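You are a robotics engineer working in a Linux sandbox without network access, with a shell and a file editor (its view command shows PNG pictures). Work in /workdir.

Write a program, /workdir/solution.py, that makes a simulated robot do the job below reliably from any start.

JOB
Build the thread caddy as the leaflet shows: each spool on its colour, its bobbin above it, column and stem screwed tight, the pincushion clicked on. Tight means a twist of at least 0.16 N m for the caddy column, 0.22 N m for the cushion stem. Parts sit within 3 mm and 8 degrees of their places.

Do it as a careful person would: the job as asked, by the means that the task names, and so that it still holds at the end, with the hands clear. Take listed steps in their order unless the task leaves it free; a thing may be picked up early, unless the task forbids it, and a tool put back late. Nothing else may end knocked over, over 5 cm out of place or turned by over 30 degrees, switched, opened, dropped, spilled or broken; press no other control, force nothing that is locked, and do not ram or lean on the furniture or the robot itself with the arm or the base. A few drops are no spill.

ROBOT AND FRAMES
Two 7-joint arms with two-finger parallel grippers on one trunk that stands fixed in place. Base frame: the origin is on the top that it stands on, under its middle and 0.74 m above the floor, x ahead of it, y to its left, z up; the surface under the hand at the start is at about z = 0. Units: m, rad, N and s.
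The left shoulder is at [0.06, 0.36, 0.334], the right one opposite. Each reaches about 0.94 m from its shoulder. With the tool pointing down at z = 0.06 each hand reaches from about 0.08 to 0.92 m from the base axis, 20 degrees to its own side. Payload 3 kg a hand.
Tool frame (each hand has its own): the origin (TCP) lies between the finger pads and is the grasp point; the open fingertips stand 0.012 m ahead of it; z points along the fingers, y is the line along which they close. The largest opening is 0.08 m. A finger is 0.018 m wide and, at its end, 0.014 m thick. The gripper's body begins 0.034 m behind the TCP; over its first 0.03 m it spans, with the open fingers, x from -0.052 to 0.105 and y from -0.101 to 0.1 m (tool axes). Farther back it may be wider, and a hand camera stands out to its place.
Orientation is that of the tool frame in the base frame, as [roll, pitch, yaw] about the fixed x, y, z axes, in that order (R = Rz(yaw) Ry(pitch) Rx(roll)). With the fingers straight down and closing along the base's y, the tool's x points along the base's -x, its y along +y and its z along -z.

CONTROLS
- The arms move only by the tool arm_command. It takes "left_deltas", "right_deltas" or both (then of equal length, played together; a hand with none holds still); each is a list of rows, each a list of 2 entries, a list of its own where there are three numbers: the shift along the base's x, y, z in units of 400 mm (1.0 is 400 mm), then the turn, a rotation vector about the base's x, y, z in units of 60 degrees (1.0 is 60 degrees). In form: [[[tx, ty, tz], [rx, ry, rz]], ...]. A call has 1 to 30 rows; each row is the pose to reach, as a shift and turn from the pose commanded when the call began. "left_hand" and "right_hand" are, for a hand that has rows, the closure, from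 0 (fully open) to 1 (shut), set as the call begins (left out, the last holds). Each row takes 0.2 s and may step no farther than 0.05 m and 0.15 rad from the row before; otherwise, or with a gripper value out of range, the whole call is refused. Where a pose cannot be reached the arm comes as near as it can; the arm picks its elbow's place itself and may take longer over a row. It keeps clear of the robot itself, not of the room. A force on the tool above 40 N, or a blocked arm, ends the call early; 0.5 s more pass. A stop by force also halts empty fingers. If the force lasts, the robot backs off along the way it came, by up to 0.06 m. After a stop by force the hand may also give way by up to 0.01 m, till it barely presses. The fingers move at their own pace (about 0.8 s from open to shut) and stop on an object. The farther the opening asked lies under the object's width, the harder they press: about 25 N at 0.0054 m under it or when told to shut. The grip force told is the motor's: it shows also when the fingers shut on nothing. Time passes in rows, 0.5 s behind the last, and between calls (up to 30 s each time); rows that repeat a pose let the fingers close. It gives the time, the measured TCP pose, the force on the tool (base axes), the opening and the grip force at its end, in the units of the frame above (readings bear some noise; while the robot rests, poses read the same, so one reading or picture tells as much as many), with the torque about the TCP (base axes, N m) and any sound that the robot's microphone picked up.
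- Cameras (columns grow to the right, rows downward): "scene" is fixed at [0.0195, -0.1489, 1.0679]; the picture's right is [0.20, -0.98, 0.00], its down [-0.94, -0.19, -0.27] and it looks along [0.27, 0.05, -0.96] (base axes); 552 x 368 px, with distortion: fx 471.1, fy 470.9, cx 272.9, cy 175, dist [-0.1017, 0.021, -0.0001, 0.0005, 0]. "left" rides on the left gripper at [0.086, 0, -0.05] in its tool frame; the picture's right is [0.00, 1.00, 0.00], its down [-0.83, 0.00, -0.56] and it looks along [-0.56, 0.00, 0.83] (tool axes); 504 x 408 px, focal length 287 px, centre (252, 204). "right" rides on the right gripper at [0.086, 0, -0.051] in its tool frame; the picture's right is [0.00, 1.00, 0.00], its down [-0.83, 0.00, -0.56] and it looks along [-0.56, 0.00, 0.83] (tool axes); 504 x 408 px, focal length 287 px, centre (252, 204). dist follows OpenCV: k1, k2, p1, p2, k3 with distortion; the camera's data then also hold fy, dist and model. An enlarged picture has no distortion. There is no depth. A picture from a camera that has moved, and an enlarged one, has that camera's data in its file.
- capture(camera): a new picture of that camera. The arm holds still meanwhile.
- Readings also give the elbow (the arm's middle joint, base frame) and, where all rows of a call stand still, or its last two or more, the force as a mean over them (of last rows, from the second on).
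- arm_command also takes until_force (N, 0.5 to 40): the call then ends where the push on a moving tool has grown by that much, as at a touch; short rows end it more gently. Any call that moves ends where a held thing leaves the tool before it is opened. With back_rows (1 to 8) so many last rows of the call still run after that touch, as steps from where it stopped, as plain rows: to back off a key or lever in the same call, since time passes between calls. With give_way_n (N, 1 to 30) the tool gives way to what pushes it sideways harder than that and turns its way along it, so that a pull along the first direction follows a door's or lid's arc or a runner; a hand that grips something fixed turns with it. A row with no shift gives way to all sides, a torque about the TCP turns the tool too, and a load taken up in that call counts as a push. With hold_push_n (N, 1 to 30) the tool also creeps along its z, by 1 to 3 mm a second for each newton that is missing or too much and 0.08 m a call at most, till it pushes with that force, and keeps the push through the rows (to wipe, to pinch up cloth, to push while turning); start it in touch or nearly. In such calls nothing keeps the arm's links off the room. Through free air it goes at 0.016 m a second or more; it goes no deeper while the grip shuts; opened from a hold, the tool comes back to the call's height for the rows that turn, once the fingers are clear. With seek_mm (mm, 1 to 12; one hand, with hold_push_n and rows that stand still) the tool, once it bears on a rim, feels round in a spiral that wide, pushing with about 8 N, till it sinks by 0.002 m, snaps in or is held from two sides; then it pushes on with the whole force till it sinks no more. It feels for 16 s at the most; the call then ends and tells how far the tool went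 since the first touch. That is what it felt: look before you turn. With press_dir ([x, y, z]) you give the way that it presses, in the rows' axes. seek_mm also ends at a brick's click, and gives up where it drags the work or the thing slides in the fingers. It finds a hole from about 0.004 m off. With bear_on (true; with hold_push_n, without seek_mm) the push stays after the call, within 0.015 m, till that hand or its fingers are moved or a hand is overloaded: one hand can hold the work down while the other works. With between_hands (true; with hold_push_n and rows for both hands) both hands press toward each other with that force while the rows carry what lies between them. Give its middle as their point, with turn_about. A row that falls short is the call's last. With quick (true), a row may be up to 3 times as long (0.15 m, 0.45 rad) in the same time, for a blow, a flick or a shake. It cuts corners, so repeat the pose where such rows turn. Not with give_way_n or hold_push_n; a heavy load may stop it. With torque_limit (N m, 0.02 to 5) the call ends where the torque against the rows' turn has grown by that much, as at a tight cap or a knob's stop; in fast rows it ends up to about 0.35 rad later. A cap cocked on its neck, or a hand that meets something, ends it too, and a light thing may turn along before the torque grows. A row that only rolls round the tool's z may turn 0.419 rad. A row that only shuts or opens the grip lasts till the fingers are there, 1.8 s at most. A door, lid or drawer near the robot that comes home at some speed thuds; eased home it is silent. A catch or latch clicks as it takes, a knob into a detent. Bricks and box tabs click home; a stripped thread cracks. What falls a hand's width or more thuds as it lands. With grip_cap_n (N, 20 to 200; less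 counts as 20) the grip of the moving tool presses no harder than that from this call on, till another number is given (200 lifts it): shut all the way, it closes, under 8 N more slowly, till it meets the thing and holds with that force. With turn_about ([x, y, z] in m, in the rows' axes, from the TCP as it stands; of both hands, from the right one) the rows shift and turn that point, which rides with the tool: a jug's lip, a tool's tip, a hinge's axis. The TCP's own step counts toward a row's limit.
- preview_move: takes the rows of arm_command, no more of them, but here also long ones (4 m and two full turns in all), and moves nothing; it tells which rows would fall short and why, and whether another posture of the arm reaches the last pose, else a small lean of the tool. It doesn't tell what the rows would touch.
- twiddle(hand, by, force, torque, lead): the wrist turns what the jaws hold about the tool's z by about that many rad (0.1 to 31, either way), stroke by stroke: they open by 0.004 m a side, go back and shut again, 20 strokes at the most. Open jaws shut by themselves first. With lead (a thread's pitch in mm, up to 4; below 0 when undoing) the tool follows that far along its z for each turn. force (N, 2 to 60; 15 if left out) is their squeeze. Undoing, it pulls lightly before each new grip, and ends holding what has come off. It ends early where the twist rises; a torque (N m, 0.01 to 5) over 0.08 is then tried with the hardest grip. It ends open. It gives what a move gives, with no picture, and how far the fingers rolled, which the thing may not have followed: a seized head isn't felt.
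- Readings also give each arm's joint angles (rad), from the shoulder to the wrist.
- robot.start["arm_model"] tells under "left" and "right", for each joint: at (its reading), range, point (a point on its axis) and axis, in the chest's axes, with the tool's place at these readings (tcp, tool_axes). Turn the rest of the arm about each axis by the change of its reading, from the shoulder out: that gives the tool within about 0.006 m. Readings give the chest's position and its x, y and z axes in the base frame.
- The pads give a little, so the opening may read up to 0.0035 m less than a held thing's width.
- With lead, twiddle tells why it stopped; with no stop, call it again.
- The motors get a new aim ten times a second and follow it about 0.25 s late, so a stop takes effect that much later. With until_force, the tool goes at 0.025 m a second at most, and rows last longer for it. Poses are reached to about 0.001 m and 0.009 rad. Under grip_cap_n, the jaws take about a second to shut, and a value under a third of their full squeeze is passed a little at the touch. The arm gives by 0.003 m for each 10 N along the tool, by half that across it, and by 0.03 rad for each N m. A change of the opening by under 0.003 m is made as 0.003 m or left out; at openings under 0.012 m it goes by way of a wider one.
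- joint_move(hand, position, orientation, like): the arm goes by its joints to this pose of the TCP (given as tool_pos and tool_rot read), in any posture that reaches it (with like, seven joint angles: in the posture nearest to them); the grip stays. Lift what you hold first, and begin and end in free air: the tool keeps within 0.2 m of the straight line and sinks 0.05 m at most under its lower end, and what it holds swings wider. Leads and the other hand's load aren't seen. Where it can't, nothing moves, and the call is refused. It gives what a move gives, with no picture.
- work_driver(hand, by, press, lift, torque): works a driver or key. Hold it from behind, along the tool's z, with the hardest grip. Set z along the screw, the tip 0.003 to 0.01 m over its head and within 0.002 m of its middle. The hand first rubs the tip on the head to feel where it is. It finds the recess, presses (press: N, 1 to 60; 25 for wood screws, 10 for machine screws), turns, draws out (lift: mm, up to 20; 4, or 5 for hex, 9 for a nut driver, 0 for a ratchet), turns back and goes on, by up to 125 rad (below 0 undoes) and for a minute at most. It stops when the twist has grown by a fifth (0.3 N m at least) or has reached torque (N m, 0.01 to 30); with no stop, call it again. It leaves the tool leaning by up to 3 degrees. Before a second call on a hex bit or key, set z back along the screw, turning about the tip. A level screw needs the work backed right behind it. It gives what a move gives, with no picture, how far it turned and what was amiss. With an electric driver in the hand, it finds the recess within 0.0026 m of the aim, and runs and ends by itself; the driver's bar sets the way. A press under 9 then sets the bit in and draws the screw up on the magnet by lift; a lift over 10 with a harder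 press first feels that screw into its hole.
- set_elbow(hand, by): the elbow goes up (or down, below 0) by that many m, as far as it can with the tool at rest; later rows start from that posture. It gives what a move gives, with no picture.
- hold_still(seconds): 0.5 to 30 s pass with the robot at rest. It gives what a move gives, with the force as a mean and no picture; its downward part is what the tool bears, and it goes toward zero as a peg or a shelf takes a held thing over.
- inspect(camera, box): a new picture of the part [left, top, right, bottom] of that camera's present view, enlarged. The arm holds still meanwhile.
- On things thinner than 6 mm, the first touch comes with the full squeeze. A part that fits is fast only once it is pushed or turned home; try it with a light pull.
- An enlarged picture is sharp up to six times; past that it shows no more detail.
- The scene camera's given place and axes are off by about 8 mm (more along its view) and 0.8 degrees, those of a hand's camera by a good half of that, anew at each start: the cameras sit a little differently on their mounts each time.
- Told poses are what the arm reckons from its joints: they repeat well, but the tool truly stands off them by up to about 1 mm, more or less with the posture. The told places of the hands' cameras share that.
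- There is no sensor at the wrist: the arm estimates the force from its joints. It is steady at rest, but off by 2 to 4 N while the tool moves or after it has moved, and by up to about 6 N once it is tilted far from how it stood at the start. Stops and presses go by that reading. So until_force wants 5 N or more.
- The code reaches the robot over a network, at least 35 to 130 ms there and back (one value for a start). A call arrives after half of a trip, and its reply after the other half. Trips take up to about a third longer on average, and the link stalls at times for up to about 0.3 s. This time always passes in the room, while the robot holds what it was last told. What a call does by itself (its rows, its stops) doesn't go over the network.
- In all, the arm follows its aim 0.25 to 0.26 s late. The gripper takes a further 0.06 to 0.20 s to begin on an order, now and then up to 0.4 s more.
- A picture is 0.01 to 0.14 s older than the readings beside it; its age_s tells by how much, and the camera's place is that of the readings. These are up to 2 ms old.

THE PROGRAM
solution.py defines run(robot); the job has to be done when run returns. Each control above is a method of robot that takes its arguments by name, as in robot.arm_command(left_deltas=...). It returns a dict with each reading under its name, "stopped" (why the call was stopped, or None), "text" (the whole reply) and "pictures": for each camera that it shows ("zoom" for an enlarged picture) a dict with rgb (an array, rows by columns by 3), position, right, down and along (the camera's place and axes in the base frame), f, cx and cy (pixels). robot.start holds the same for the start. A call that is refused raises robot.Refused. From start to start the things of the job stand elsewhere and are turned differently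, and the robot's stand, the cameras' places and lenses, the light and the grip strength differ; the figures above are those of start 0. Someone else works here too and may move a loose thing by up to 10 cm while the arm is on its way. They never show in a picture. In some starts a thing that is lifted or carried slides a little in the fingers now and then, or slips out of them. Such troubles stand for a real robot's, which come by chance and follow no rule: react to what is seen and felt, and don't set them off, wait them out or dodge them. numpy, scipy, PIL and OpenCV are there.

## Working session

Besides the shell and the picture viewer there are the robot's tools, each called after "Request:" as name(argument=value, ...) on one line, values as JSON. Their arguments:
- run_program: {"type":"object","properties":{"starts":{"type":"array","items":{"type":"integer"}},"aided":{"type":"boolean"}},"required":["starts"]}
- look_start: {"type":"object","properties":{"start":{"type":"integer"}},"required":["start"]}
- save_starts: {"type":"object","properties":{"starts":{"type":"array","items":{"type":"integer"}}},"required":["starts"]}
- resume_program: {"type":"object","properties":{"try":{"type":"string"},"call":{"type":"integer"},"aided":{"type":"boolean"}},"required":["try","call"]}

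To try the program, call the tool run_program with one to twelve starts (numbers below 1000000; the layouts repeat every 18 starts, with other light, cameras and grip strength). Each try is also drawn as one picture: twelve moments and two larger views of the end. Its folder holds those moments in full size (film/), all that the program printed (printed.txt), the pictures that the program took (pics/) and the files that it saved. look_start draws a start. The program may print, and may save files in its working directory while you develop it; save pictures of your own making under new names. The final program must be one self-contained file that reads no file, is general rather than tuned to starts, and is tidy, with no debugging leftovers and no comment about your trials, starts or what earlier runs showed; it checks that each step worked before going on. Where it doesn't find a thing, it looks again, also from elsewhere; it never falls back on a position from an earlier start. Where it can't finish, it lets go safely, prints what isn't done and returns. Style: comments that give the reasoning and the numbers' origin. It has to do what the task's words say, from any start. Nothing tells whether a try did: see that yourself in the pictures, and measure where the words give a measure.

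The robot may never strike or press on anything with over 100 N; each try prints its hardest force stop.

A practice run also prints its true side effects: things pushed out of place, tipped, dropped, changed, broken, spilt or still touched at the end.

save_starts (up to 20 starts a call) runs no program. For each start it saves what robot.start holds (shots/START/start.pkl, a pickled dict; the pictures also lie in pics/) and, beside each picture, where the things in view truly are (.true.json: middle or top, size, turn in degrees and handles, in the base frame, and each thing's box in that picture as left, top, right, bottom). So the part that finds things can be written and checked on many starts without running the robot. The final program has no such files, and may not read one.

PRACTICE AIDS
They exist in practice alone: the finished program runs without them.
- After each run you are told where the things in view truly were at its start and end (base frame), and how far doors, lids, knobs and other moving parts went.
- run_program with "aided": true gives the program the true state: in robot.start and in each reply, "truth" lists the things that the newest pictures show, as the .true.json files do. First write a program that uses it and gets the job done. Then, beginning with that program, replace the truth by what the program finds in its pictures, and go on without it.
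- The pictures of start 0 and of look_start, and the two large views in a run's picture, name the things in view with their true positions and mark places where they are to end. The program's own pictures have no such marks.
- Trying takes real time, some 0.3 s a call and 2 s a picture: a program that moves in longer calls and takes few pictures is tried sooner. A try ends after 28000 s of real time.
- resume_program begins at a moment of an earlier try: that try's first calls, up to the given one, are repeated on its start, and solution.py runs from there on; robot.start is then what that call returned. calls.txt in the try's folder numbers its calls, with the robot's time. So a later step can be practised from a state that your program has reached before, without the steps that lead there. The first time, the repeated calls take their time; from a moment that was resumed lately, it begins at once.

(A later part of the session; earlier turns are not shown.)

```bash
cd /workdir && cat src/00_head.py src/10_shapes.py src/20_view.py
```

```text
"""Builds the thread caddy in the leaflet's order: column, five spools, their
bobbins, tier, stem, three spools, their bobbins, pincushion.

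All parts are turned shapes, so one tool measures them all: the edges of a
part's model are fitted to an enlarged picture of a hand camera. A held part and
the pin that it goes on are measured by the same camera from the same place, so
the errors of the camera's mount and of the arm's reckoning cancel.
"""
import copy
import itertools
from contextlib import contextmanager
from dataclasses import dataclass, replace

import cv2
import numpy as np
from scipy.optimize import least_squares, linear_sum_assignment
from scipy.spatial.distance import cdist
from scipy.spatial.transform import Rotation

MM = 0.001
X, Y, Z = np.eye(3)
CORNERS = np.array(list(itertools.product((0, 1), repeat=3)))
HANDS = ("left", "right")


class Setback(Exception):
    """A step did not work out; the table is looked over and the step planned anew."""


# ---------------------------------------------------------------- geometry

def spin(axis, angle):
    """Rotation matrix about a unit axis; one for each angle if given many."""
    k = np.array([[0, -axis[2], axis[1]], [axis[2], 0, -axis[0]], [-axis[1], axis[0], 0]])
    a = np.asarray(angle, float)[..., None, None]
    return np.eye(3) + np.sin(a) * k + (1 - np.cos(a)) * (k @ k)


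def turn(vector):
    return Rotation.from_rotvec(vector).as_matrix()


def rotvec(matrix):
    return Rotation.from_matrix(matrix).as_rotvec()


def apply(matrix, vector):
    return (matrix @ np.asarray(vector)[..., None])[..., 0]


def flip(matrix):
    return np.swapaxes(matrix, -1, -2)


def dot(a, b):
    return np.einsum("...i,...i->...", a, b)


def norm(v):
    return np.sqrt(dot(v, v))


def unit(v):
    return v / np.maximum(norm(v), 1e-12)[..., None]


def wrap(angle):
    return (angle + np.pi) % (2 * np.pi) - np.pi


def bearing(v):
    return np.arctan2(v[1], v[0])


def toward(angle):
    return np.array([np.cos(angle), np.sin(angle), 0.0])


def at_height(point, z):
    return np.array([point[0], point[1], z])


def shortest_turn(a, b):
    """The least rotation that takes unit vector a to unit vector b."""
    axis = np.cross(a, b)
    if norm(axis) < 1e-9:
        axis = np.cross(a, X if abs(a[0]) < 0.9 else Y)
    return spin(unit(axis), np.arccos(np.clip(a @ b, -1, 1)))


class Pose:
    """A place p and axes R (columns); a * b is b as seen from a's parent frame."""

    def __init__(self, p, R=None):
        self.p = np.array(p, float)
        self.R = np.eye(3) if R is None else np.array(R, float)

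    def __mul__(self, other):
        return Pose(self.p + self.R @ other.p, self.R @ other.R)

    def __call__(self, points):
        return np.asarray(points) @ self.R.T + self.p

    def inverse(self):
        return Pose(-self.R.T @ self.p, self.R.T)

    def local(self, points):
        return (np.asarray(points) - self.p) @ self.R

    def shifted(self, by):
        return Pose(self.p + by, self.R)

    def nudged(self, six):
        """Shifted and turned about its own origin, in the parent's axes."""
        return Pose(self.p + six[:3], turn(six[3:]) @ self.R)

    @property
    def axis(self):
        return self.R[:, 2]

    @property
    def lean(self):
        return np.arccos(np.clip(self.R[2, 2], -1, 1))


def hand_axes(heading, pitch=0.0):
    """Fingers down, the hand camera facing the heading; a positive pitch tips
    the fingers that way too, which lowers the camera."""
    return spin(Z, heading) @ spin(Y, np.pi - pitch)


# ---------------------------------------------------------------- the parts

class Solid:
    """A turned piece. The profile is (radius, height) in mm from the bottom up;
    rings are its sharp edges and colour borders; `at` is its axis in the part."""

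    def __init__(self, profile, rings=(), at=(0, 0, 0)):
        self.r, self.h = np.array(profile, float).T * MM
        self.at = np.array(at, float)
        # Other corners of the profile show only where they form the outline.
        closed = np.array([(0, profile[0][1]), *profile, (0, profile[-1][1])], float)
        faces = np.diff(closed, axis=0)[:, ::-1] * [1, -1]
        self.circles = [(np.array(ring) * MM, None) for ring in rings] + [
            (np.array(corner) * MM, faces[i:i + 2]) for i, corner in enumerate(profile) if i and corner not in rings]

    def edges(self, eye, step):
        """Points and tangents of its rings and of its outline as seen from eye."""
        eye = eye - self.at
        points, tangents = [], []
        for (r, h), faces in self.circles:
            a = np.linspace(0, 2 * np.pi, max(12, int(2 * np.pi * r / step)), endpoint=False)
            if faces is not None:
                facing = faces @ np.array([eye[0] * np.cos(a) + eye[1] * np.sin(a) - r, eye[2] - h + 0 * a])
                a = a[facing[0] * facing[1] < 0]
            points.append(np.c_[r * np.cos(a), r * np.sin(a), h + 0 * a])
            tangents.append(np.c_[-np.sin(a), np.cos(a), 0 * a])
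        for r0, h0, r1, h1 in zip(self.r, self.h, self.r[1:], self.h[1:]):
            if h1 - h0 < 2 * MM:
                continue
            # A cone's outline lies where its normal is square to the line of sight.
            cosine = (r0 + (r1 - r0) / (h1 - h0) * (eye[2] - h0)) / max(norm(eye[:2]), 1e-6)
            if abs(cosine) < 1:
                n = max(1, int(np.hypot(h1 - h0, r1 - r0) / step))
                for a in bearing(eye) + np.arccos(cosine) * np.array([-1, 1]):
                    line = (r1 - r0) * toward(a) + (h1 - h0) * Z
                    points.append(r0 * toward(a) + h0 * Z + np.outer((np.arange(n) + 0.5) / n, line))
                    tangents.append(np.tile(unit(line), (n, 1)))
        return np.vstack(points) + self.at, np.vstack(tangents)

    def hides(self, points, eye, grow):
        """Which points it covers from eye. A line of sight can enter it only
        next to a profile height or where it passes closest to the axis."""
        points = points - self.at
        ray = eye - self.at - points
        rise = np.where(np.abs(ray[:, 2:]) < 1e-6, 1e-6, ray[:, 2:])
        levels = np.r_[self.h - 0.2 * MM, self.h + 0.2 * MM]
        closest = -dot(points[:, :2], ray[:, :2]) / np.maximum(dot(ray[:, :2], ray[:, :2]), 1e-12)
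        t = np.clip(np.c_[(levels - points[:, 2:]) / rise, closest], 0.002, 1)
        q = points[:, None] + t[..., None] * ray[:, None]
        inside = norm(q[..., :2]) < np.interp(q[..., 2], self.h, self.r) + grow
        return np.any(inside & (q[..., 2] > self.h[0] + 0.1 * MM) & (q[..., 2] < self.h[-1] - 0.1 * MM), 1)

    def skin(self, step):
        """Points all over its surface."""
        r, h = np.r_[0, self.r, 0], np.r_[self.h[0], self.h, self.h[-1]]
        profile = np.vstack([np.linspace(a, b, int(norm(b - a) / step) + 1, endpoint=False)
                             for a, b in zip(np.c_[r, h], np.c_[r, h][1:])])
        return np.vstack([circle(r, h, int(2 * np.pi * r / step) + 1) for r, h in profile]) + self.at


class Rim:
    """A tray's rim, 270 by 250 mm, 12 mm high and 4 mm wide."""
    half, h = np.array([0.135, 0.125]), np.array([0.0, 0.012])
    r = half

    def sides(self, step, inset, end):
        points, tangents = [], []
        for axis, sign in itertools.product((0, 1), (-1, 1)):
            along = np.arange(end - self.half[1 - axis], self.half[1 - axis] - end, step)
            points.append(np.outer(along, np.eye(3)[1 - axis]) + sign * (self.half[axis] - inset) * np.eye(3)[axis])
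            tangents.append(np.tile(np.eye(3)[1 - axis], (len(along), 1)))
        return np.vstack(points) + self.h[1] * Z, np.vstack(tangents)

    def edges(self, eye, step):
        return self.sides(step, 0, 0.015)

    def hides(self, points, eye, grow):
        return np.zeros(len(points), bool)

    def skin(self, step):
        """3 mm lower than it is, for the fingertips may rest on it to take a bobbin out of a corner."""
        return np.vstack([self.sides(step, inset, 0)[0] for inset in (0, 4 * MM)]) - 3 * MM * Z


def circle(radius, height, n=16):
    a = np.linspace(0, 2 * np.pi, n, endpoint=False)
    return np.c_[radius * np.cos(a), radius * np.sin(a), np.full(n, height)]


def peg(at):
    return Solid([(2.5, 0), (2.5, 66), (1.3, 68)], [(12.5, 0)], at)


def peg_circle(colours, radius, z):
    """The pegs go round anticlockwise in this order, the first at the part's -x."""
    return {c: radius * toward(np.pi + 2 * np.pi * i / len(colours)) + z * Z for i, c in enumerate(colours)}


# Sizes were measured by triangulation with calibrated hand cameras. The order
# of the colours is the leaflet's, and so is blue above red.
BASE_TOP, COLUMN_TOP, TIER_TOP, HUB_TOP, CAP_TOP = 0.022, 0.088, 0.010, 0.026, 0.078
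PEG_LENGTH, SPOOL_LENGTH = 0.068, 0.050
LOWER = peg_circle(("red", "orange", "yellow", "green", "teal"), 0.053, BASE_TOP)
UPPER = peg_circle(("blue", "purple", "pink"), 0.045, TIER_TOP)
COLOURS = (*LOWER, *UPPER)

SHAPES = {
    "spool": [Solid([(14.5, 0), (14.5, 3), (14, 3), (14, 47), (14.5, 47), (14.5, 50)],
                    [(3, 0), (14.5, 0), (14, 3), (14.5, 47), (14.5, 50), (3, 50)])],
    "bobbin": [Solid([(10.25, 0), (10.25, 1), (9.7, 1), (9.7, 10.7), (10.25, 10.7), (10.25, 11.7)],
                     [(3, 0), (10.25, 0), (10.25, 1), (10.25, 10.7), (10.25, 11.7), (3, 11.7)])],
    "column": [Solid([(15.5, 0), (15.5, 9), (11.7, 16), (13.4, 30), (13.4, 52), (11.7, 74), (15.2, 80),
                      (15.2, 88), (3.9, 88), (3.9, 120), (2.6, 122)],
                     [(15.5, 0), (15.2, 80), (15.2, 88), (3.9, 88), (2.6, 122)])],
    "stem": [Solid([(14, 0), (14, 9), (10.5, 15), (12.3, 26), (12.3, 55), (10.7, 63), (24, 72), (24, 78),
                    (6, 78), (6, 84), (4.2, 86)], [(14, 0), (24, 72), (24, 78), (6, 78), (4.2, 86)])],
    "cushion": [Solid([(23, 0), (23, 9), (24.7, 16), (23.6, 23), (18.5, 30), (11.5, 33), (1, 34)],
                      [(23, 0), (23, 9)])],
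    "tier": [Solid([(64, 0), (64, 8), (62, 10), (14, 10), (14, 26)], [(64, 0), (64, 8), (14, 26), (4.25, 26)]),
             *map(peg, UPPER.values())],
    "base": [Solid([(78, 0), (78, 12), (74, 15), (74, 20), (72, 22), (4, 22), (4, 30), (2.8, 31)],
                   [(78, 12), (74, 15), (72, 22), (2.8, 31)]), *map(peg, LOWER.values())],
    "tray": [Rim()],
}
# The height (mm) of the outline by which each is known from above.
FACES = {"spool": 50, "bobbin": 11.7, "column": 88, "stem": 78, "cushion": 16, "tier": 9, "base": 21, "tray": 12}
# Red, green and blue as the hand cameras see each colour, the strongest scaled to 1.
TINTS = {"red": (1, .40, .38), "orange": (1, .60, .34), "yellow": (1, .83, .35), "green": (.70, 1, .58),
         "teal": (.52, 1, .94), "blue": (.55, .67, 1), "purple": (.88, .60, 1), "pink": (1, .66, .70)}


class Part:
    """A thing on the table. It belongs at `seat` on its anchor, over a pin that
    stands `pin` high above that seat."""

    def __init__(self, kind, colour=None, anchor=None, seat=None, pin=None):
        self.kind, self.colour, self.anchor, self.seat, self.pin = kind, colour, anchor, seat, pin
        self.name = f"{colour} {kind}" if colour else kind
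        self.solids = SHAPES[kind]
        self.radius, self.length = self.solids[0].r.max(), self.solids[0].h[-1]
        self.face, self.middle = FACES[kind] * MM, self.length / 2 * Z
        self.skin = np.vstack([s.skin(5 * MM) for s in self.solids])
        self.pose = None  # middle of its underside, z along its axis; None while lost or held
        self.fitted = False

    @property
    def home(self):
        return self.anchor.pose * Pose(self.seat)

    @property
    def keyed(self):
        """Whether a turn about its own axis shows: it has pegs."""
        return len(self.solids) > 1

    def rests_on(self, piece):
        return self is piece or (self.anchor is not None and self.anchor.rests_on(piece))

    def apart(self, a, b):
        """How far apart two of its poses are."""
        points = self.skin if self.keyed else np.outer((0, self.length), Z)
        return norm(a(points) - b(points)).max()

    def at(self, pose):
        twin = copy.copy(self)
        twin.pose = pose
        return twin

    def hides(self, points, eye, pose, grow):
        points, eye = pose.local(points), pose.local(eye)
        return np.any([s.hides(points, eye, grow) for s in self.solids], 0)

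    def covers(self, point):
        """Whether the point lies over or under it."""
        ends = self.pose(np.outer(np.linspace(0, self.length, 9), Z))
        return norm((ends - point)[:, :2]).min() < self.radius

    def edges(self, pose, eye, step):
        """Its visible edge points and their tangents, in its own axes."""
        points, tangents = map(np.vstack, zip(*[s.edges(pose.local(eye), step) for s in self.solids]))
        seen = ~self.hides(pose(points), eye, pose, -0.15 * MM)
        return points[seen], tangents[seen]


def finger_boxes(gap):
    """The two fingers as boxes (low and high corner) in tool axes: pad, then the wider shank."""
    boxes = []
    for y0, y1, z0, z1, x in ((0, 0.015, -0.008, 0.012, 0.009), (0.008, 0.027, -0.04, -0.007, 0.011)):
        for side in (-1, 1):
            low, high = sorted((side * (gap / 2 + y0), side * (gap / 2 + y1)))
            boxes.append(((-x, low, z0), (x, high, z1)))
    return np.array(boxes)


# ---------------------------------------------------------------- measuring in pictures

class View:
    """A picture with the camera's pose, corrected by the hand's calibrated mount."""

    def __init__(self, picture, hand, tool, gap, mount):
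        self.rgb, self.hand, self.tool, self.gap = picture["rgb"], hand, tool, gap
        self.f = picture["f"]
        self.centre = np.array([picture["cx"], picture["cy"]]) - 0.5  # pixel i is centred on i + 0.5
        self.size = np.array(self.rgb.shape[1::-1])
        axes = Rotation.from_matrix(np.c_[picture["right"], picture["down"], picture["along"]]).as_matrix()
        self.told = Pose(picture["position"], axes)
        self.set_mount(mount)
        # On a log scale an edge is as strong in shade as in the light.
        self.log = cv2.GaussianBlur(np.log(self.rgb.astype(np.float32) + 25), (0, 0), 1.0)
        self._field = None

    def set_mount(self, mount):
        self.camera = self.told * Pose(mount[:3], turn(mount[3:]))
        self.eye = self.camera.p

    def project(self, points):
        q = self.camera.local(points)
        return self.centre + self.f * q[..., :2] / np.maximum(q[..., 2:], 1e-3)

    def ray(self, pixel):
        q = (np.asarray(pixel, float) - self.centre) / self.f
        return unit(np.concatenate([q, np.ones_like(q[..., :1])], -1) @ self.camera.R.T)

    def on_level(self, pixel, z):
        ray = self.ray(pixel)
        return self.eye + ray * (z - self.eye[2]) / np.minimum(ray[..., 2:], -1e-3)

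    def pixel_size(self, points):
        return np.maximum(self.camera.local(points)[..., 2], 1e-3) / self.f

    def shows(self, points, others=()):
        """Which points lie in the picture and are covered by neither a finger nor one of the others."""
        pixel = self.project(points)
        seen = np.all((pixel > 4) & (pixel < self.size - 5), -1) & (self.camera.local(points)[..., 2] > 0.02)
        eye = self.tool.local(self.eye)
        ray = self.tool.local(points) - eye + 1e-9
        for low, high in finger_boxes(self.gap):
            a, b = (low - 1.5 * MM - eye) / ray, (high + 1.5 * MM - eye) / ray
            enter, leave = np.minimum(a, b).max(-1), np.maximum(a, b).min(-1)
            seen &= (enter > leave) | (enter > 1)
        for other in others:
            seen[seen] = ~other.hides(points[seen], self.eye, other.pose, 0.8 * MM)
        return seen

    def colours(self, points):
        return sample(self.rgb, self.project(points)).astype(float)

    @property
    def field(self):
        if self._field is None:
            self._field = edge_field(self.log)
        return self._field


def sample(image, pixels):
    """Bilinear samples at an array of pixel places (column, row) of any shape."""
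    flat = np.asarray(pixels, np.float32).reshape(-1, 2)
    rows = np.pad(flat, ((0, 64 - len(flat) % 64), (0, 0))).reshape(-1, 64, 2)
    out = cv2.remap(image, rows, None, cv2.INTER_LINEAR, borderMode=cv2.BORDER_REPLICATE)
    return out.reshape(-1, *image.shape[2:])[:len(flat)].reshape(*np.shape(pixels)[:-1], *image.shape[2:])


def edge_field(log):
    """Each pixel's edge direction as a doubled angle, of length 1 at a clear edge
    and 0 on a plain face. Texture averages out in it and contrast does not count."""
    gx, gy = (cv2.Sobel(log, -1, *order, ksize=3, scale=1 / 8) for order in ((1, 0), (0, 1)))
    xx, xy, yy = dot(gx, gx), dot(gx, gy), dot(gy, gy)
    return np.dstack([xx - yy, 2 * xy]) / (xx + yy + 0.025 ** 2)[..., None]


def doubled(normals):
    return np.stack([normals[..., 0] ** 2 - normals[..., 1] ** 2, 2 * normals[..., 0] * normals[..., 1]], -1)


def outline(view, part, pose, others=()):
    """The part's edges that the view shows: points in the part, pixels, normals in the picture."""
    step = max(1.0 * MM, 3 * view.pixel_size(pose.p))
    points, tangents = part.edges(pose, view.eye, step)
    seen = view.shows(pose(points), others)
    points, tangents = points[seen], tangents[seen]
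    pixels = view.project(pose(points))
    along = unit(view.project(pose(points + 0.1 * MM * tangents)) - pixels)
    return points, pixels, along[:, ::-1] * [1, -1]


def agreement(view, part, pose, others=()):
    """How well the picture's edges bear out this pose: near 0 by chance, 0.5 to 0.9 if right."""
    _, pixels, normals = outline(view, part, pose, others)
    return dot(sample(view.field, pixels), doubled(normals)).mean() if len(pixels) >= 12 else 0.0


def slide(view, part, pose, reach, others=()):
    """The pose shifted across the view, by up to reach, to where the edges agree best."""
    points, pixels, normals = outline(view, part, pose, others)
    if len(pixels) < 12:
        return pose
    middle = pose(points.mean(0))
    size = view.pixel_size(middle)
    n = int(min(reach / size, 150)) + 1
    low = np.floor(pixels.min(0)).astype(int)
    cell = np.round(pixels).astype(int) - low
    stencil = np.zeros((*(cell.max(0)[::-1] + 1), 2), np.float32)
    np.add.at(stencil, (cell[:, 1], cell[:, 0]), doubled(normals))
    field = np.pad(view.field, ((n, n + 1), (n, n + 1), (0, 0)))
    field = field[low[1]:low[1] + len(stencil) + 2 * n, low[0]:low[0] + stencil.shape[1] + 2 * n]
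    score = cv2.GaussianBlur(cv2.matchTemplate(field, stencil, cv2.TM_CCORR), (0, 0), max(1.0, 0.3 * MM / size))
    best = np.array(np.unravel_index(score.argmax(), score.shape))[::-1] - n
    return pose.shifted(view.camera.R[:, :2] @ best * size)


def match(view, part, pose, window, others=()):
    """For each model point the nearest clear edge along its normal, within the window (m)."""
    points, pixels, normals = outline(view, part, pose, others)
    if not len(points):
        return points, pixels, normals
    reach = max(2.0, window / view.pixel_size(pose(points.mean(0))))
    offsets = np.arange(-np.ceil(reach) - 1, np.ceil(reach) + 1.1, 0.5)
    across = pixels[:, None] + offsets[:, None] * normals[:, None]
    along = normals[:, None, ::-1] * [1, -1]
    profile = sum(sample(view.log, across + k * along) for k in (-1, 0, 1)) / 3
    slope = norm(profile[:, 2:] - profile[:, :-2])
    before, here, after = slope[:, :-2], slope[:, 1:-1], slope[:, 2:]
    offsets = offsets[2:-2]
    merit = (here >= before) * (here > after) * here / (here + 0.04) * np.exp(-0.7 * (offsets / reach) ** 2)
    row, best = np.arange(len(points)), merit.argmax(1)
    a, b, c = before[row, best], here[row, best], after[row, best]
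    found = offsets[best] + 0.25 * (a - c) / np.minimum(a - 2 * b + c, -1e-9)
    good = merit[row, best] > 0.22
    return points[good], (pixels + found[:, None] * normals)[good], normals[good]


def misses(view, pose, matches):
    """Distances (m) between the model's edges and the picture's."""
    points, pixels, normals = matches
    return dot(view.project(pose(points)) - pixels, normals) * view.pixel_size(pose(points))


def fit(views, part, guess, spread, others=(), prior=None, axes=np.eye(3), window=1.5 * MM):
    """Refines a pose until the model's edges lie on the pictures'. spread gives,
    in the given axes, how far each shift and turn may be expected from prior."""
    prior = prior or guess
    scale = np.kron(np.eye(2), axes) * np.asarray(spread)
    pose = guess
    for width in np.geomspace(window, 0.4 * MM, 5):
        found = [match(v, part, pose, width, others) for v in views]
        count = sum(len(m[0]) for m in found)
        if count < 10:
            break
        for _ in range(3):
            error = np.concatenate([misses(v, pose, m) for v, m in zip(views, found)])
            slopes = np.array([np.concatenate([misses(v, pose.nudged(1e-5 * e), m) for v, m in zip(views, found)])
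                               - error for e in np.eye(6)]).T / 1e-5
            # Neighbouring points err alike, so all together count as 30 of 0.1 mm each.
            weight = 30 / count / (0.1 * MM) ** 2 / (1 + (error / (0.3 * width)) ** 2) ** 2
            off = np.r_[pose.p - prior.p, rotvec(pose.R @ prior.R.T)]
            J = slopes @ scale
            normal = J.T @ (weight[:, None] * J) + np.eye(6)
            pose = prior.nudged(scale @ np.linalg.solve(normal, J.T @ (weight * (slopes @ off - error))))
    return pose
```

```bash
cd /workdir && cat src/30_find.py src/40_chain.py src/50_scene.py
```

```text
# ---------------------------------------------------------------- finding things

def search(view, part, rests, count):
    """Hints (score, pose) where the part may rest in one of these attitudes. The
    picture is laid flat on the level of the part's top outline, where that outline
    has the same shape everywhere, and is correlated with it."""
    level = rests[0](part.face * Z if abs(rests[0].axis[2]) > 0.9 else part.middle)[2]
    height = view.eye[2] - level
    size = max(0.5 * MM, 0.9 * height / view.f, part.radius / 45)
    corners = view.on_level(CORNERS[:4, 1:] * view.size, level)[:, :2]
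    low = np.maximum(corners.min(0), view.eye[:2] - 1.4 * height)
    shape = ((np.minimum(corners.max(0), view.eye[:2] + 1.4 * height) - low) / size).astype(int)
    if shape.min() < 8:
        return []
    lens = np.array([[view.f, 0, view.centre[0]], [0, view.f, view.centre[1]], [0, 0, 1]])
    warp = lens @ view.camera.R.T @ np.c_[size * X, size * Y, np.r_[low, level] - view.eye]
    smooth = cv2.GaussianBlur(view.log, (0, 0), max(0.1, 0.5 * size * view.f / height - 0.4))
    flat = cv2.warpPerspective(smooth, warp, tuple(shape), flags=cv2.INTER_LINEAR | cv2.WARP_INVERSE_MAP,
                               borderValue=(np.nan,) * 3)
    field, scores = np.nan_to_num(edge_field(flat)), []
    for rest in rests:
        points, tangents = part.edges(rest, 10 * Z, size / 2)
        on_level = np.abs(rest(points)[:, 2] - level) < 3.5 * MM
        points, tangents = rest(points[on_level])[:, :2], unit((tangents[on_level] @ rest.R.T)[:, :2])
        n = int(np.abs(points).max() / size) + 2
        cell = np.round(points / size).astype(int) + n
        stencil = np.zeros((2 * n + 1, 2 * n + 1, 2), np.float32)
        np.add.at(stencil, (cell[:, 1], cell[:, 0]), -doubled(tangents) / len(points))
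        scores.append(cv2.matchTemplate(np.pad(field, ((n, n), (n, n), (0, 0))), stencil, cv2.TM_CCORR))
    best, which = np.max(scores, 0), np.argmax(scores, 0)
    apart = np.ones((int(part.radius / size) | 1,) * 2)
    peaks = np.argwhere((best == cv2.dilate(best, apart)) & (best > 0.2))
    peaks = peaks[np.argsort(-best[tuple(peaks.T)])[:count]]
    return [(best[i, j], rests[which[i, j]].shifted(np.r_[low + size * np.array([j, i]), 0])) for i, j in peaks]


def support(views, part, pose, others):
    """The agreement of the better half of the views that show enough of the part."""
    scores = np.array([agreement(v, part, pose, others) for v in views])
    scores = np.sort(scores[scores != 0])[::-1]
    return scores[:len(scores) // 2 + 1].mean() if len(scores) else 0.0


def confirm(views, part, pose, others):
    """Refines a rough pose in all the views that show it; gives its support and the pose."""
    showing = [v for v in views if v.shows(pose(part.middle)[None])[0]]
    near = [o for o in others if norm(o.pose.p - pose.p) < 0.2]
    pose = fit(showing, part, pose, [4 * MM, 4 * MM, 2 * MM, 0, 0, 0.15], near, window=3 * MM)
    return support(showing, part, pose, near), pose


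def find(views, part, rests, others, count=1):
    """The best borne-out poses (support, pose) of things of this shape, clear of the others."""
    clusters = []
    for score, pose in sorted((h for v in views for h in search(v, part, rests, 2 * count + 4)), key=lambda h: -h[0]):
        if not any(o.covers(pose(part.middle)) for o in others):
            near = [c for c in clusters if norm(c[1](part.middle) - pose(part.middle)) < part.radius / 2]
            if near:
                near[0][0] += score
            else:
                clusters.append([score, pose])
    found = []
    for _, pose in sorted(clusters, key=lambda c: -c[0])[:count + 5]:
        found.append(confirm(views, part, pose, others))
    found.sort(key=lambda f: -f[0])
    middles = [pose(part.middle) for _, pose in found]
    return [f for i, f in enumerate(found) if all(norm(middles[i] - m) > part.radius for m in middles[:i])][:count]


def upright(yaws=(0,), z=0.002):
    return [Pose(z * Z, spin(Z, yaw)) for yaw in yaws]


def fallen(part):
    """The ways in which it can lie after a fall: on its side, or the cushion on its dome."""
    if part.kind == "cushion":
        return [Pose((0.002 + part.length) * Z, spin(X, np.pi))]
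    # It lies on its two widest rings, so the stem's cap lifts its axis by 8 degrees.
    slope, yaws = (0.14 if part.kind == "stem" else 0.0), np.radians(np.arange(0, 180 if part.colour else 360, 10))
    poses = [Pose(0 * Z, spin(Z, yaw) @ spin(Y, np.pi / 2 - slope)) for yaw in yaws]
    return [resting(part, pose.shifted(-pose(part.middle)), 0.002) for pose in poses]


def resting(part, pose, level):
    return pose.shifted((level - pose(part.skin)[:, 2].min()) * Z)


def tint(views, points, normals, others=()):
    """The median colour at points of a surface, from the views that face them
    well enough, scaled so that brightness drops out."""
    rgb = [np.zeros((0, 3))]
    for view in views:
        facing = points[dot(unit(view.eye - points), normals) > 0.3]
        rgb.append(view.colours(facing[view.shows(facing, others)]))
    rgb = np.vstack(rgb)
    return np.median(rgb / (rgb.max(1, keepdims=True) + 1), 0) if len(rgb) else np.full(3, np.nan)


def thread_tint(views, part, pose, others):
    """A bobbin's ends have its colour; a spool shows it only on its side."""
    if part.kind == "bobbin":
        points = np.vstack([circle(6.7 * MM, h) for h in (0, part.length)])
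        normals = np.repeat([-Z, Z], len(points) // 2, 0)
    else:
        points = np.vstack([circle(14 * MM, h * MM) for h in (16, 22, 28, 34)])
        normals = unit(points * [1, 1, 0])
    return tint(views, pose(points), normals @ pose.R.T, others)


def unlike(tints, colours):
    """A table of how unlike each tint is to each colour. Sheen whitens a thread
    by its angle to the camera, so the hue counts for more than the saturation."""
    def code(rgb):
        chroma = np.asarray(rgb) @ np.array([[1, 0], [-0.5, 0.866], [-0.5, -0.866]])
        return np.c_[unit(chroma), norm(chroma)]
    return np.nan_to_num(norm(code(tints)[:, None] - code([TINTS[c] for c in colours])) ** 2, nan=1.0)


def by_dots(views, pose, pegs):
    """A base or tier fits its outline at several turns; the dots' colours tell the right one."""
    tints = [tint(views, pose(at + circle(8 * MM, 0)), Z) for at in pegs.values()]
    misfit = [np.trace(unlike(np.roll(tints, -k, 0), pegs)) for k in range(len(pegs))]
    return pose * Pose(0 * Z, spin(Z, 2 * np.pi * np.argmin(misfit) / len(pegs)))


def calibrate(views, base):
    """The error of a hand camera's mount, from its pictures of the base: the shift
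    and turn for which they all show the base in one place. Also gives that place."""
    sightings = []
    for view in views:
        for score, pose in search(view, base, [Pose(0 * Z, base.pose.R)], 1):
            if score > 0.45 and norm(pose.p - base.pose.p) < 0.04:
                pose = fit([view], base, pose, [0.01, 0.01, 0.01, 0.02, 0.02, 0.05], window=3 * MM)
                if agreement(view, base, pose) > 0.55:
                    sightings.append((view, match(view, base, pose, 0.5 * MM)))

    def errors(x):
        # A view is good to a thousandth of its distance; the task gives the mounts' errors as 5 mm and 0.5 degrees.
        pose = base.pose.nudged(np.r_[x[6:9], 0, 0, x[9]])
        for view, _ in sightings:
            view.set_mount(x[:6])
        seen = [misses(view, pose, m) * np.sqrt(6 / len(m[0])) / (0.001 * norm(view.told.p - base.pose.p))
                for view, m in sightings]
        return np.concatenate([*seen, x[:3] / (5 * MM), x[3:6] / 0.009, [pose.p[2] / (0.5 * MM)]])

    x = least_squares(errors, np.zeros(10), x_scale=1e-3).x
    for view in views:
        view.set_mount(x[:6])
    return x[:6], base.pose.nudged(np.r_[x[6:9], 0, 0, x[9]])


# ---------------------------------------------------------------- the arms' shape and reach

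def angle_about(axis, a, b):
    return np.arctan2(dot(np.cross(a, b), axis), dot(a, b) - dot(a, axis) * dot(b, axis))


def two_turns(k1, k2, a, b, branch):
    """Angles for which spin(k1) spin(k2) a = b (Paden and Kahan's second problem)."""
    c, n = k1 @ k2, np.cross(k1, k2)
    u = (dot(b, k1) - c * dot(a, k2)) / (1 - c * c)
    v = (dot(a, k2) - c * dot(b, k1)) / (1 - c * c)
    w = branch * np.sqrt((dot(a, a) - u * u - v * v - 2 * u * v * c) / (n @ n))
    between = u[..., None] * k1 + v[..., None] * k2 + w[..., None] * n
    return angle_about(k1, between, b), angle_about(k2, a, between)


class Chain:
    """An arm's kinematics, from the joint axes that robot.start tells."""

    def __init__(self, start, hand):
        model, chest = start["arm_model"][hand], np.array(start["chest position"])
        self.at = np.array(model["at"])
        self.low, self.high = np.array(model["range"]).T
        self.points, self.axes = np.array(model["point"]) + chest, unit(np.array(model["axis"]))
        self.tool = Pose(model["tcp"] + chest, Rotation.from_matrix(np.array(model["tool_axes"]).T).as_matrix())
        self.shoulder = self.points[1]

    def forward(self, q):
        """TCP, tool axes and joint points for one posture or many."""
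        R, t, joints = np.eye(3), np.zeros(q.shape[:-1] + (3,)), []
        for i in range(7):
            joints.append(apply(R, self.points[i]) + t)
            R = R @ spin(self.axes[i], q[..., i] - self.at[i])
            t = joints[-1] - apply(R, self.points[i])
        return apply(R, self.tool.p) + t, R @ self.tool.R, np.stack(joints, -2)

    def pose(self, q):
        return Pose(*self.forward(q)[:2])

    def postures(self, pose):
        """All postures for a tool pose. Once the last joint is chosen, the wrist's
        place fixes the elbow angle and the other joints follow in closed form."""
        last, wrist_branch, shoulder_branch = (
            g.ravel() for g in np.meshgrid(np.linspace(self.low[6], self.high[6], 200), [1, -1], [1, -1]))
        S, E, W, F = self.points[[1, 3, 5, 6]]
        k = self.axes
        R7 = pose.R @ self.tool.R.T
        R6 = R7 @ spin(k[6], self.at[6] - last)
        wrist = pose.p + R7 @ (F - self.tool.p) + apply(R6, W - F)
        a, b = S - E, W - E
        bend = angle_about(k[3], a, b)
        with np.errstate(invalid="ignore"):
            d4 = np.sign(bend) * np.arccos((a @ a + b @ b - norm(wrist - S) ** 2) / (2 * norm(a) * norm(b))) - bend
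            R4 = spin(k[3], d4)
            d5, d6 = two_turns(k[4], k[5], apply(flip(R6), S - wrist), apply(flip(R4), a) - b, wrist_branch)
            R3 = R6 @ flip(R4 @ spin(k[4], d5) @ spin(k[5], d6))
            d1, d2 = two_turns(k[0], k[1], k[2], apply(R3, k[2]), shoulder_branch)
            d3 = angle_about(k[2], k[3], apply(flip(spin(k[0], d1) @ spin(k[1], d2)) @ R3, k[3]))
        middle = (self.low + self.high) / 2
        q = middle + wrap(np.c_[d1, d2, d3, d4, d5, d6, last - self.at[6]] + self.at - middle)
        return q[self.slack(q) > 0.06]

    def slack(self, q):
        return np.minimum(q - self.low, self.high - q).min(-1)

    def strain(self, q):
        """0 for a relaxed posture: elbow up, wrist not rolled over, joints off their stops."""
        near_stop = np.clip(0.3 - np.minimum(q - self.low, self.high - q), 0, None)
        return 0.5 * q[..., 2] ** 2 + 0.2 * q[..., 4] ** 2 + 40 * (near_stop ** 2).sum(-1)

    def follow(self, q, pose):
        """The posture for the pose that is nearest to q; None if the arm would have to swing round."""
        postures = self.postures(pose)
        apart = norm(postures - q)
        return postures[apart.argmin()] if len(postures) and apart.min() < 1.2 else None

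    def balls(self, q):
        """The links as balls (x, y, z, radius): the first seven are shoulder and upper
        arm, then come elbow, forearm and wrist. The joints' housings stand out sideways."""
        _, R, joints = self.forward(q)
        S, knuckle, E, W, F = joints[[1, 2, 3, 5, 6]]
        across, turned = [], np.eye(3)
        for axis, angle in zip(self.axes, q - self.at):
            across.append(turned @ axis)
            turned = turned @ spin(axis, angle)
        limbs = ((S - 0.072 * across[1], S + 0.072 * across[1], 0.058, 3), (0.75 * S + 0.25 * knuckle, knuckle, 0.06, 4),
                 (E - 0.055 * across[3], E + 0.055 * across[3], 0.058, 2), (E, W + 0.078 * across[5], 0.053, 7),
                 (0.5 * (E + W), W, 0.05, 4), (F - 0.107 * R[:, 2], F, 0.048, 3))
        return np.array([(*(a + (b - a) * k / (n - 1)), r) for a, b, r, n in limbs for k in range(n)])


# The hand in tool axes, measured in side views: palm, the box on its back,
# the camera, the camera's bar and the wrist's flange with its handle.
HAND_BOXES = np.array([[(-0.020, -0.101, -0.105), (0.020, 0.101, -0.034)],
                       [(-0.052, -0.016, -0.085), (-0.020, 0.016, -0.045)],
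                       [(0.072, -0.020, -0.085), (0.108, 0.020, -0.050)],
                       [(0.020, -0.008, -0.100), (0.080, 0.008, -0.064)],
                       [(-0.045, -0.105, -0.160), (0.045, 0.105, -0.100)]])
AMPLE = 0.04  # more room than this makes no difference


def hand_boxes(gap):
    return np.vstack([HAND_BOXES, finger_boxes(gap)])


def lowest(tool, boxes):
    return (tool.p[2] + np.where(CORNERS, boxes[:, 1:], boxes[:, :1]) @ tool.R[2]).min()


def clearance(tool, boxes, balls, floor=-1.0):
    """Least distance, up to AMPLE, from boxes in tool axes to the balls and the floor."""
    bottom = lowest(tool, boxes)
    balls = balls[balls[:, 2] + balls[:, 3] > bottom - AMPLE]
    centres = np.ascontiguousarray(tool.local(balls[:, :3]).T, np.float32)
    middle, half = boxes.mean(1).astype(np.float32), ((boxes[:, 1] - boxes[:, 0]) / 2).astype(np.float32)
    outside = np.maximum(np.abs(centres - middle[..., None]) - half[..., None], 0)
    distance = np.sqrt(np.einsum("bin,bin->bn", outside, outside).min(0)) - balls[:, 3]
    return min(bottom - floor, distance.min(initial=AMPLE))


def gap_between(a, b):
    """Least distance, up to AMPLE, between two sets of balls."""
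    b = b[b[:, 2] + b[:, 3] > (a[:, 2] - a[:, 3]).min() - AMPLE]
    return (cdist(a[:, :3], b[:, :3]) - a[:, 3:] - b[:, 3]).min(initial=AMPLE)


def as_balls(points, radius=0.0):
    return np.c_[points, np.full(len(points), radius)]


# ---------------------------------------------------------------- what stands on the table

TRAY_FLOOR = 0.004
FOUND = 0.5  # support; a part that is there has 0.6 to 0.9, a chance likeness up to 0.4
# The robot's own fixed parts: the camera post with its foot and cross bar, and the arms' pedestals.
POST = np.vstack([as_balls(Solid([(60, 0), (60, 70)]).skin(0.01)),
                  as_balls(np.linspace((-0.1, 0, 0.1), (0.06, 0, 0.1), 9), 0.04),
                  as_balls(np.linspace((-0.01, 0, 0.12), (-0.14, 0, 0.65), 19), 0.045)])
PEDESTAL = np.vstack([as_balls(Solid([(76, 0), (74, 60), (62, 140), (62, 330)]).skin(0.01)),
                      as_balls(np.array(list(itertools.product(np.linspace(-0.15, 0.01, 17), (-0.087, 0.087),
                                                               (0.008, 0.02)))), 0.008),
                      as_balls(np.linspace((-0.1, 0, 0.03), (-0.03, 0, 0.05), 5), 0.07)])
# Room that the hands leave free, in a tray's axes: behind the left one for the leaflet
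# (A3, leaning back at 60 degrees), beside the right one for the heap of cloth.
LEAFLET_ROOM = np.array([(0.15 + 0.5 * s + max(0, s - 0.3), y, 0.87 * min(s, 0.3))
                         for s in np.arange(0, 0.4, 0.012) for y in np.arange(-0.26, 0.35, 0.015)])
CLOTH_ROOM = Solid([(125, 0), (115, 30), (65, 115)], at=(0.105, -0.28, 0)).skin(0.012)


class Scene:
    def __init__(self):
        self.base = Part("base")
        self.base.fitted = True
        column = Part("column", None, self.base, BASE_TOP * Z, 0.009)
        self.tier = Part("tier", None, column, COLUMN_TOP * Z, 0.034)
        stem = Part("stem", None, self.tier, HUB_TOP * Z, 0.008)
        cushion = Part("cushion", None, stem, CAP_TOP * Z, 0.008)

        def threads(anchor, pegs):
            return [Part(kind, colour, anchor, pegs[colour] + z * Z, PEG_LENGTH - z)
                    for kind, z in (("spool", 0), ("bobbin", SPOOL_LENGTH)) for colour in reversed(pegs)]

        self.parts = [column, *threads(self.base, LOWER), self.tier, stem, *threads(self.tier, UPPER), cushion]
        self.trays, self.surveyed = [], False
        self.fixed = POST

    def things(self, but=None):
        return [p for p in (self.base, *self.parts) if p.pose is not None and p is not but]

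    def near(self, point, but=None):
        """The things that could cover this point from a camera."""
        return [p for p in self.things(but) if norm((p.pose.p - point)[:2]) < 0.15 + p.radius]

    def balls(self, but=None):
        return np.vstack([self.fixed, *(as_balls(p.pose(p.skin)) for p in self.things(but) + self.trays)])

    def floor(self, point):
        inside = any(np.all(np.abs(t.pose.local(point)[:2]) < Rim.half) for t in self.trays)
        return TRAY_FLOOR if inside else 0.0

    @property
    def safe_level(self):
        """Hands travel above every loose part, since someone may have moved one."""
        if not self.surveyed:
            return 0.29  # the leaflet is the tallest thing
        return max((p.skin[:, 2].max() for p in self.parts if not p.fitted), default=0.05)

    def move_caddy(self, piece, pose):
        """Takes a new measure of one piece of the caddy. All of it shifts along; what rests on the piece turns too."""
        change, shift = pose * piece.pose.inverse(), pose.p - piece.pose.p
        for part in self.things():
            if part.fitted:
                part.pose = change * part.pose if part.rests_on(piece) else part.pose.shifted(shift)

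    def find_base(self, views):
        """Finds the base anew, in the one view that shows it best: until the cameras are
        calibrated, views don't agree. If spools hide its dots, it is taken to have turned the least."""
        base, rests = self.base, upright(np.radians(np.arange(0, 72, 6)), 0)
        score, pose, view = max(((*f, v) for v in views for f in find([v], base, rests, [])),
                                key=lambda f: f[0], default=(0, None, None))
        if score < FOUND:
            raise Setback("the base is not to be seen")
        pose = Pose(at_height(pose.p, 0), pose.R)
        if any(p.fitted for p in self.parts if p.colour):
            pose = min((pose * Pose(0 * Z, spin(Z, k * 2 * np.pi / 5)) for k in range(5)),
                       key=lambda p: base.apart(p, base.pose))
        else:
            pose = by_dots([view], pose, LOWER)
        base.pose = base.pose or pose
        self.move_caddy(base, pose)

    def check(self, views):
        """Measures the base and the loose parts again, and forgets the places of those that are gone."""
        score, pose = confirm(views, self.base, self.base.pose, self.things(self.base))
        if score > FOUND:
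            self.move_caddy(self.base, Pose(at_height(pose.p, 0), pose.R))
        else:
            self.find_base(views)
        for part in self.things():
            if not part.fitted:
                score, pose = confirm(views, part, part.pose, self.things(part))
                part.pose = Pose(at_height(pose.p, part.pose.p[2]), pose.R) if score > FOUND else None

    def find_parts(self, views, parts, standing):
        """Looks for these parts, standing or else fallen; the large ones first."""
        for kind in ("tier", "stem", "column", "cushion", "spool", "bobbin"):
            wanted = [p for p in parts if p.kind == kind and p.pose is None]
            if not wanted or (kind == "tier" and not standing):
                continue
            rests = upright(np.radians(np.arange(0, 120, 8)) if kind == "tier" else (0,)) if standing else fallen(wanted[0])
            # The cushion's plain round outline needs more support: a few other things have one like it.
            poses = [pose for score, pose in find(views, wanted[0], rests, self.things(), len(wanted))
                     if score > (0.75 if kind == "cushion" else FOUND)]
            pairs = list(zip(poses, wanted))
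            if poses and wanted[0].colour:
                twins = [wanted[0].at(pose) for pose in poses]
                tints = [thread_tint(views, t, t.pose, [o for o in self.things() + twins if o is not t]) for t in twins]
                chosen = linear_sum_assignment(unlike(tints, [p.colour for p in wanted]))
                pairs = [(poses[i], wanted[j]) for i, j in zip(*chosen)]
            for pose, part in pairs:
                pose = resting(part, pose, self.floor(pose(part.middle)))
                part.pose = by_dots(views, pose, UPPER) if kind == "tier" else pose

    def find_trays(self, views):
        """The leaflet's print can pass for a tray, but only the trays flank the base."""
        tray, yaw = Part("tray"), bearing(self.base.pose.R[:, 0])
        found = find(views, tray, upright(yaw + np.radians(np.arange(-25, 26, 2.5)), 0), [self.base], 4)
        for side, room in ((1, LEAFLET_ROOM), (-1, CLOTH_ROOM)):
            for score, pose in found:
                ahead, beside, _ = self.base.pose.local(pose.p)
                if score > 0.6 and abs(ahead) < 0.2 and 0.15 < side * beside < 0.45:
                    self.trays.append(tray.at(Pose(at_height(pose.p, 0), pose.R)))
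                    self.fixed = np.vstack([self.fixed, as_balls(pose(room), 3 * MM)])
                    break
        self.surveyed = True
```

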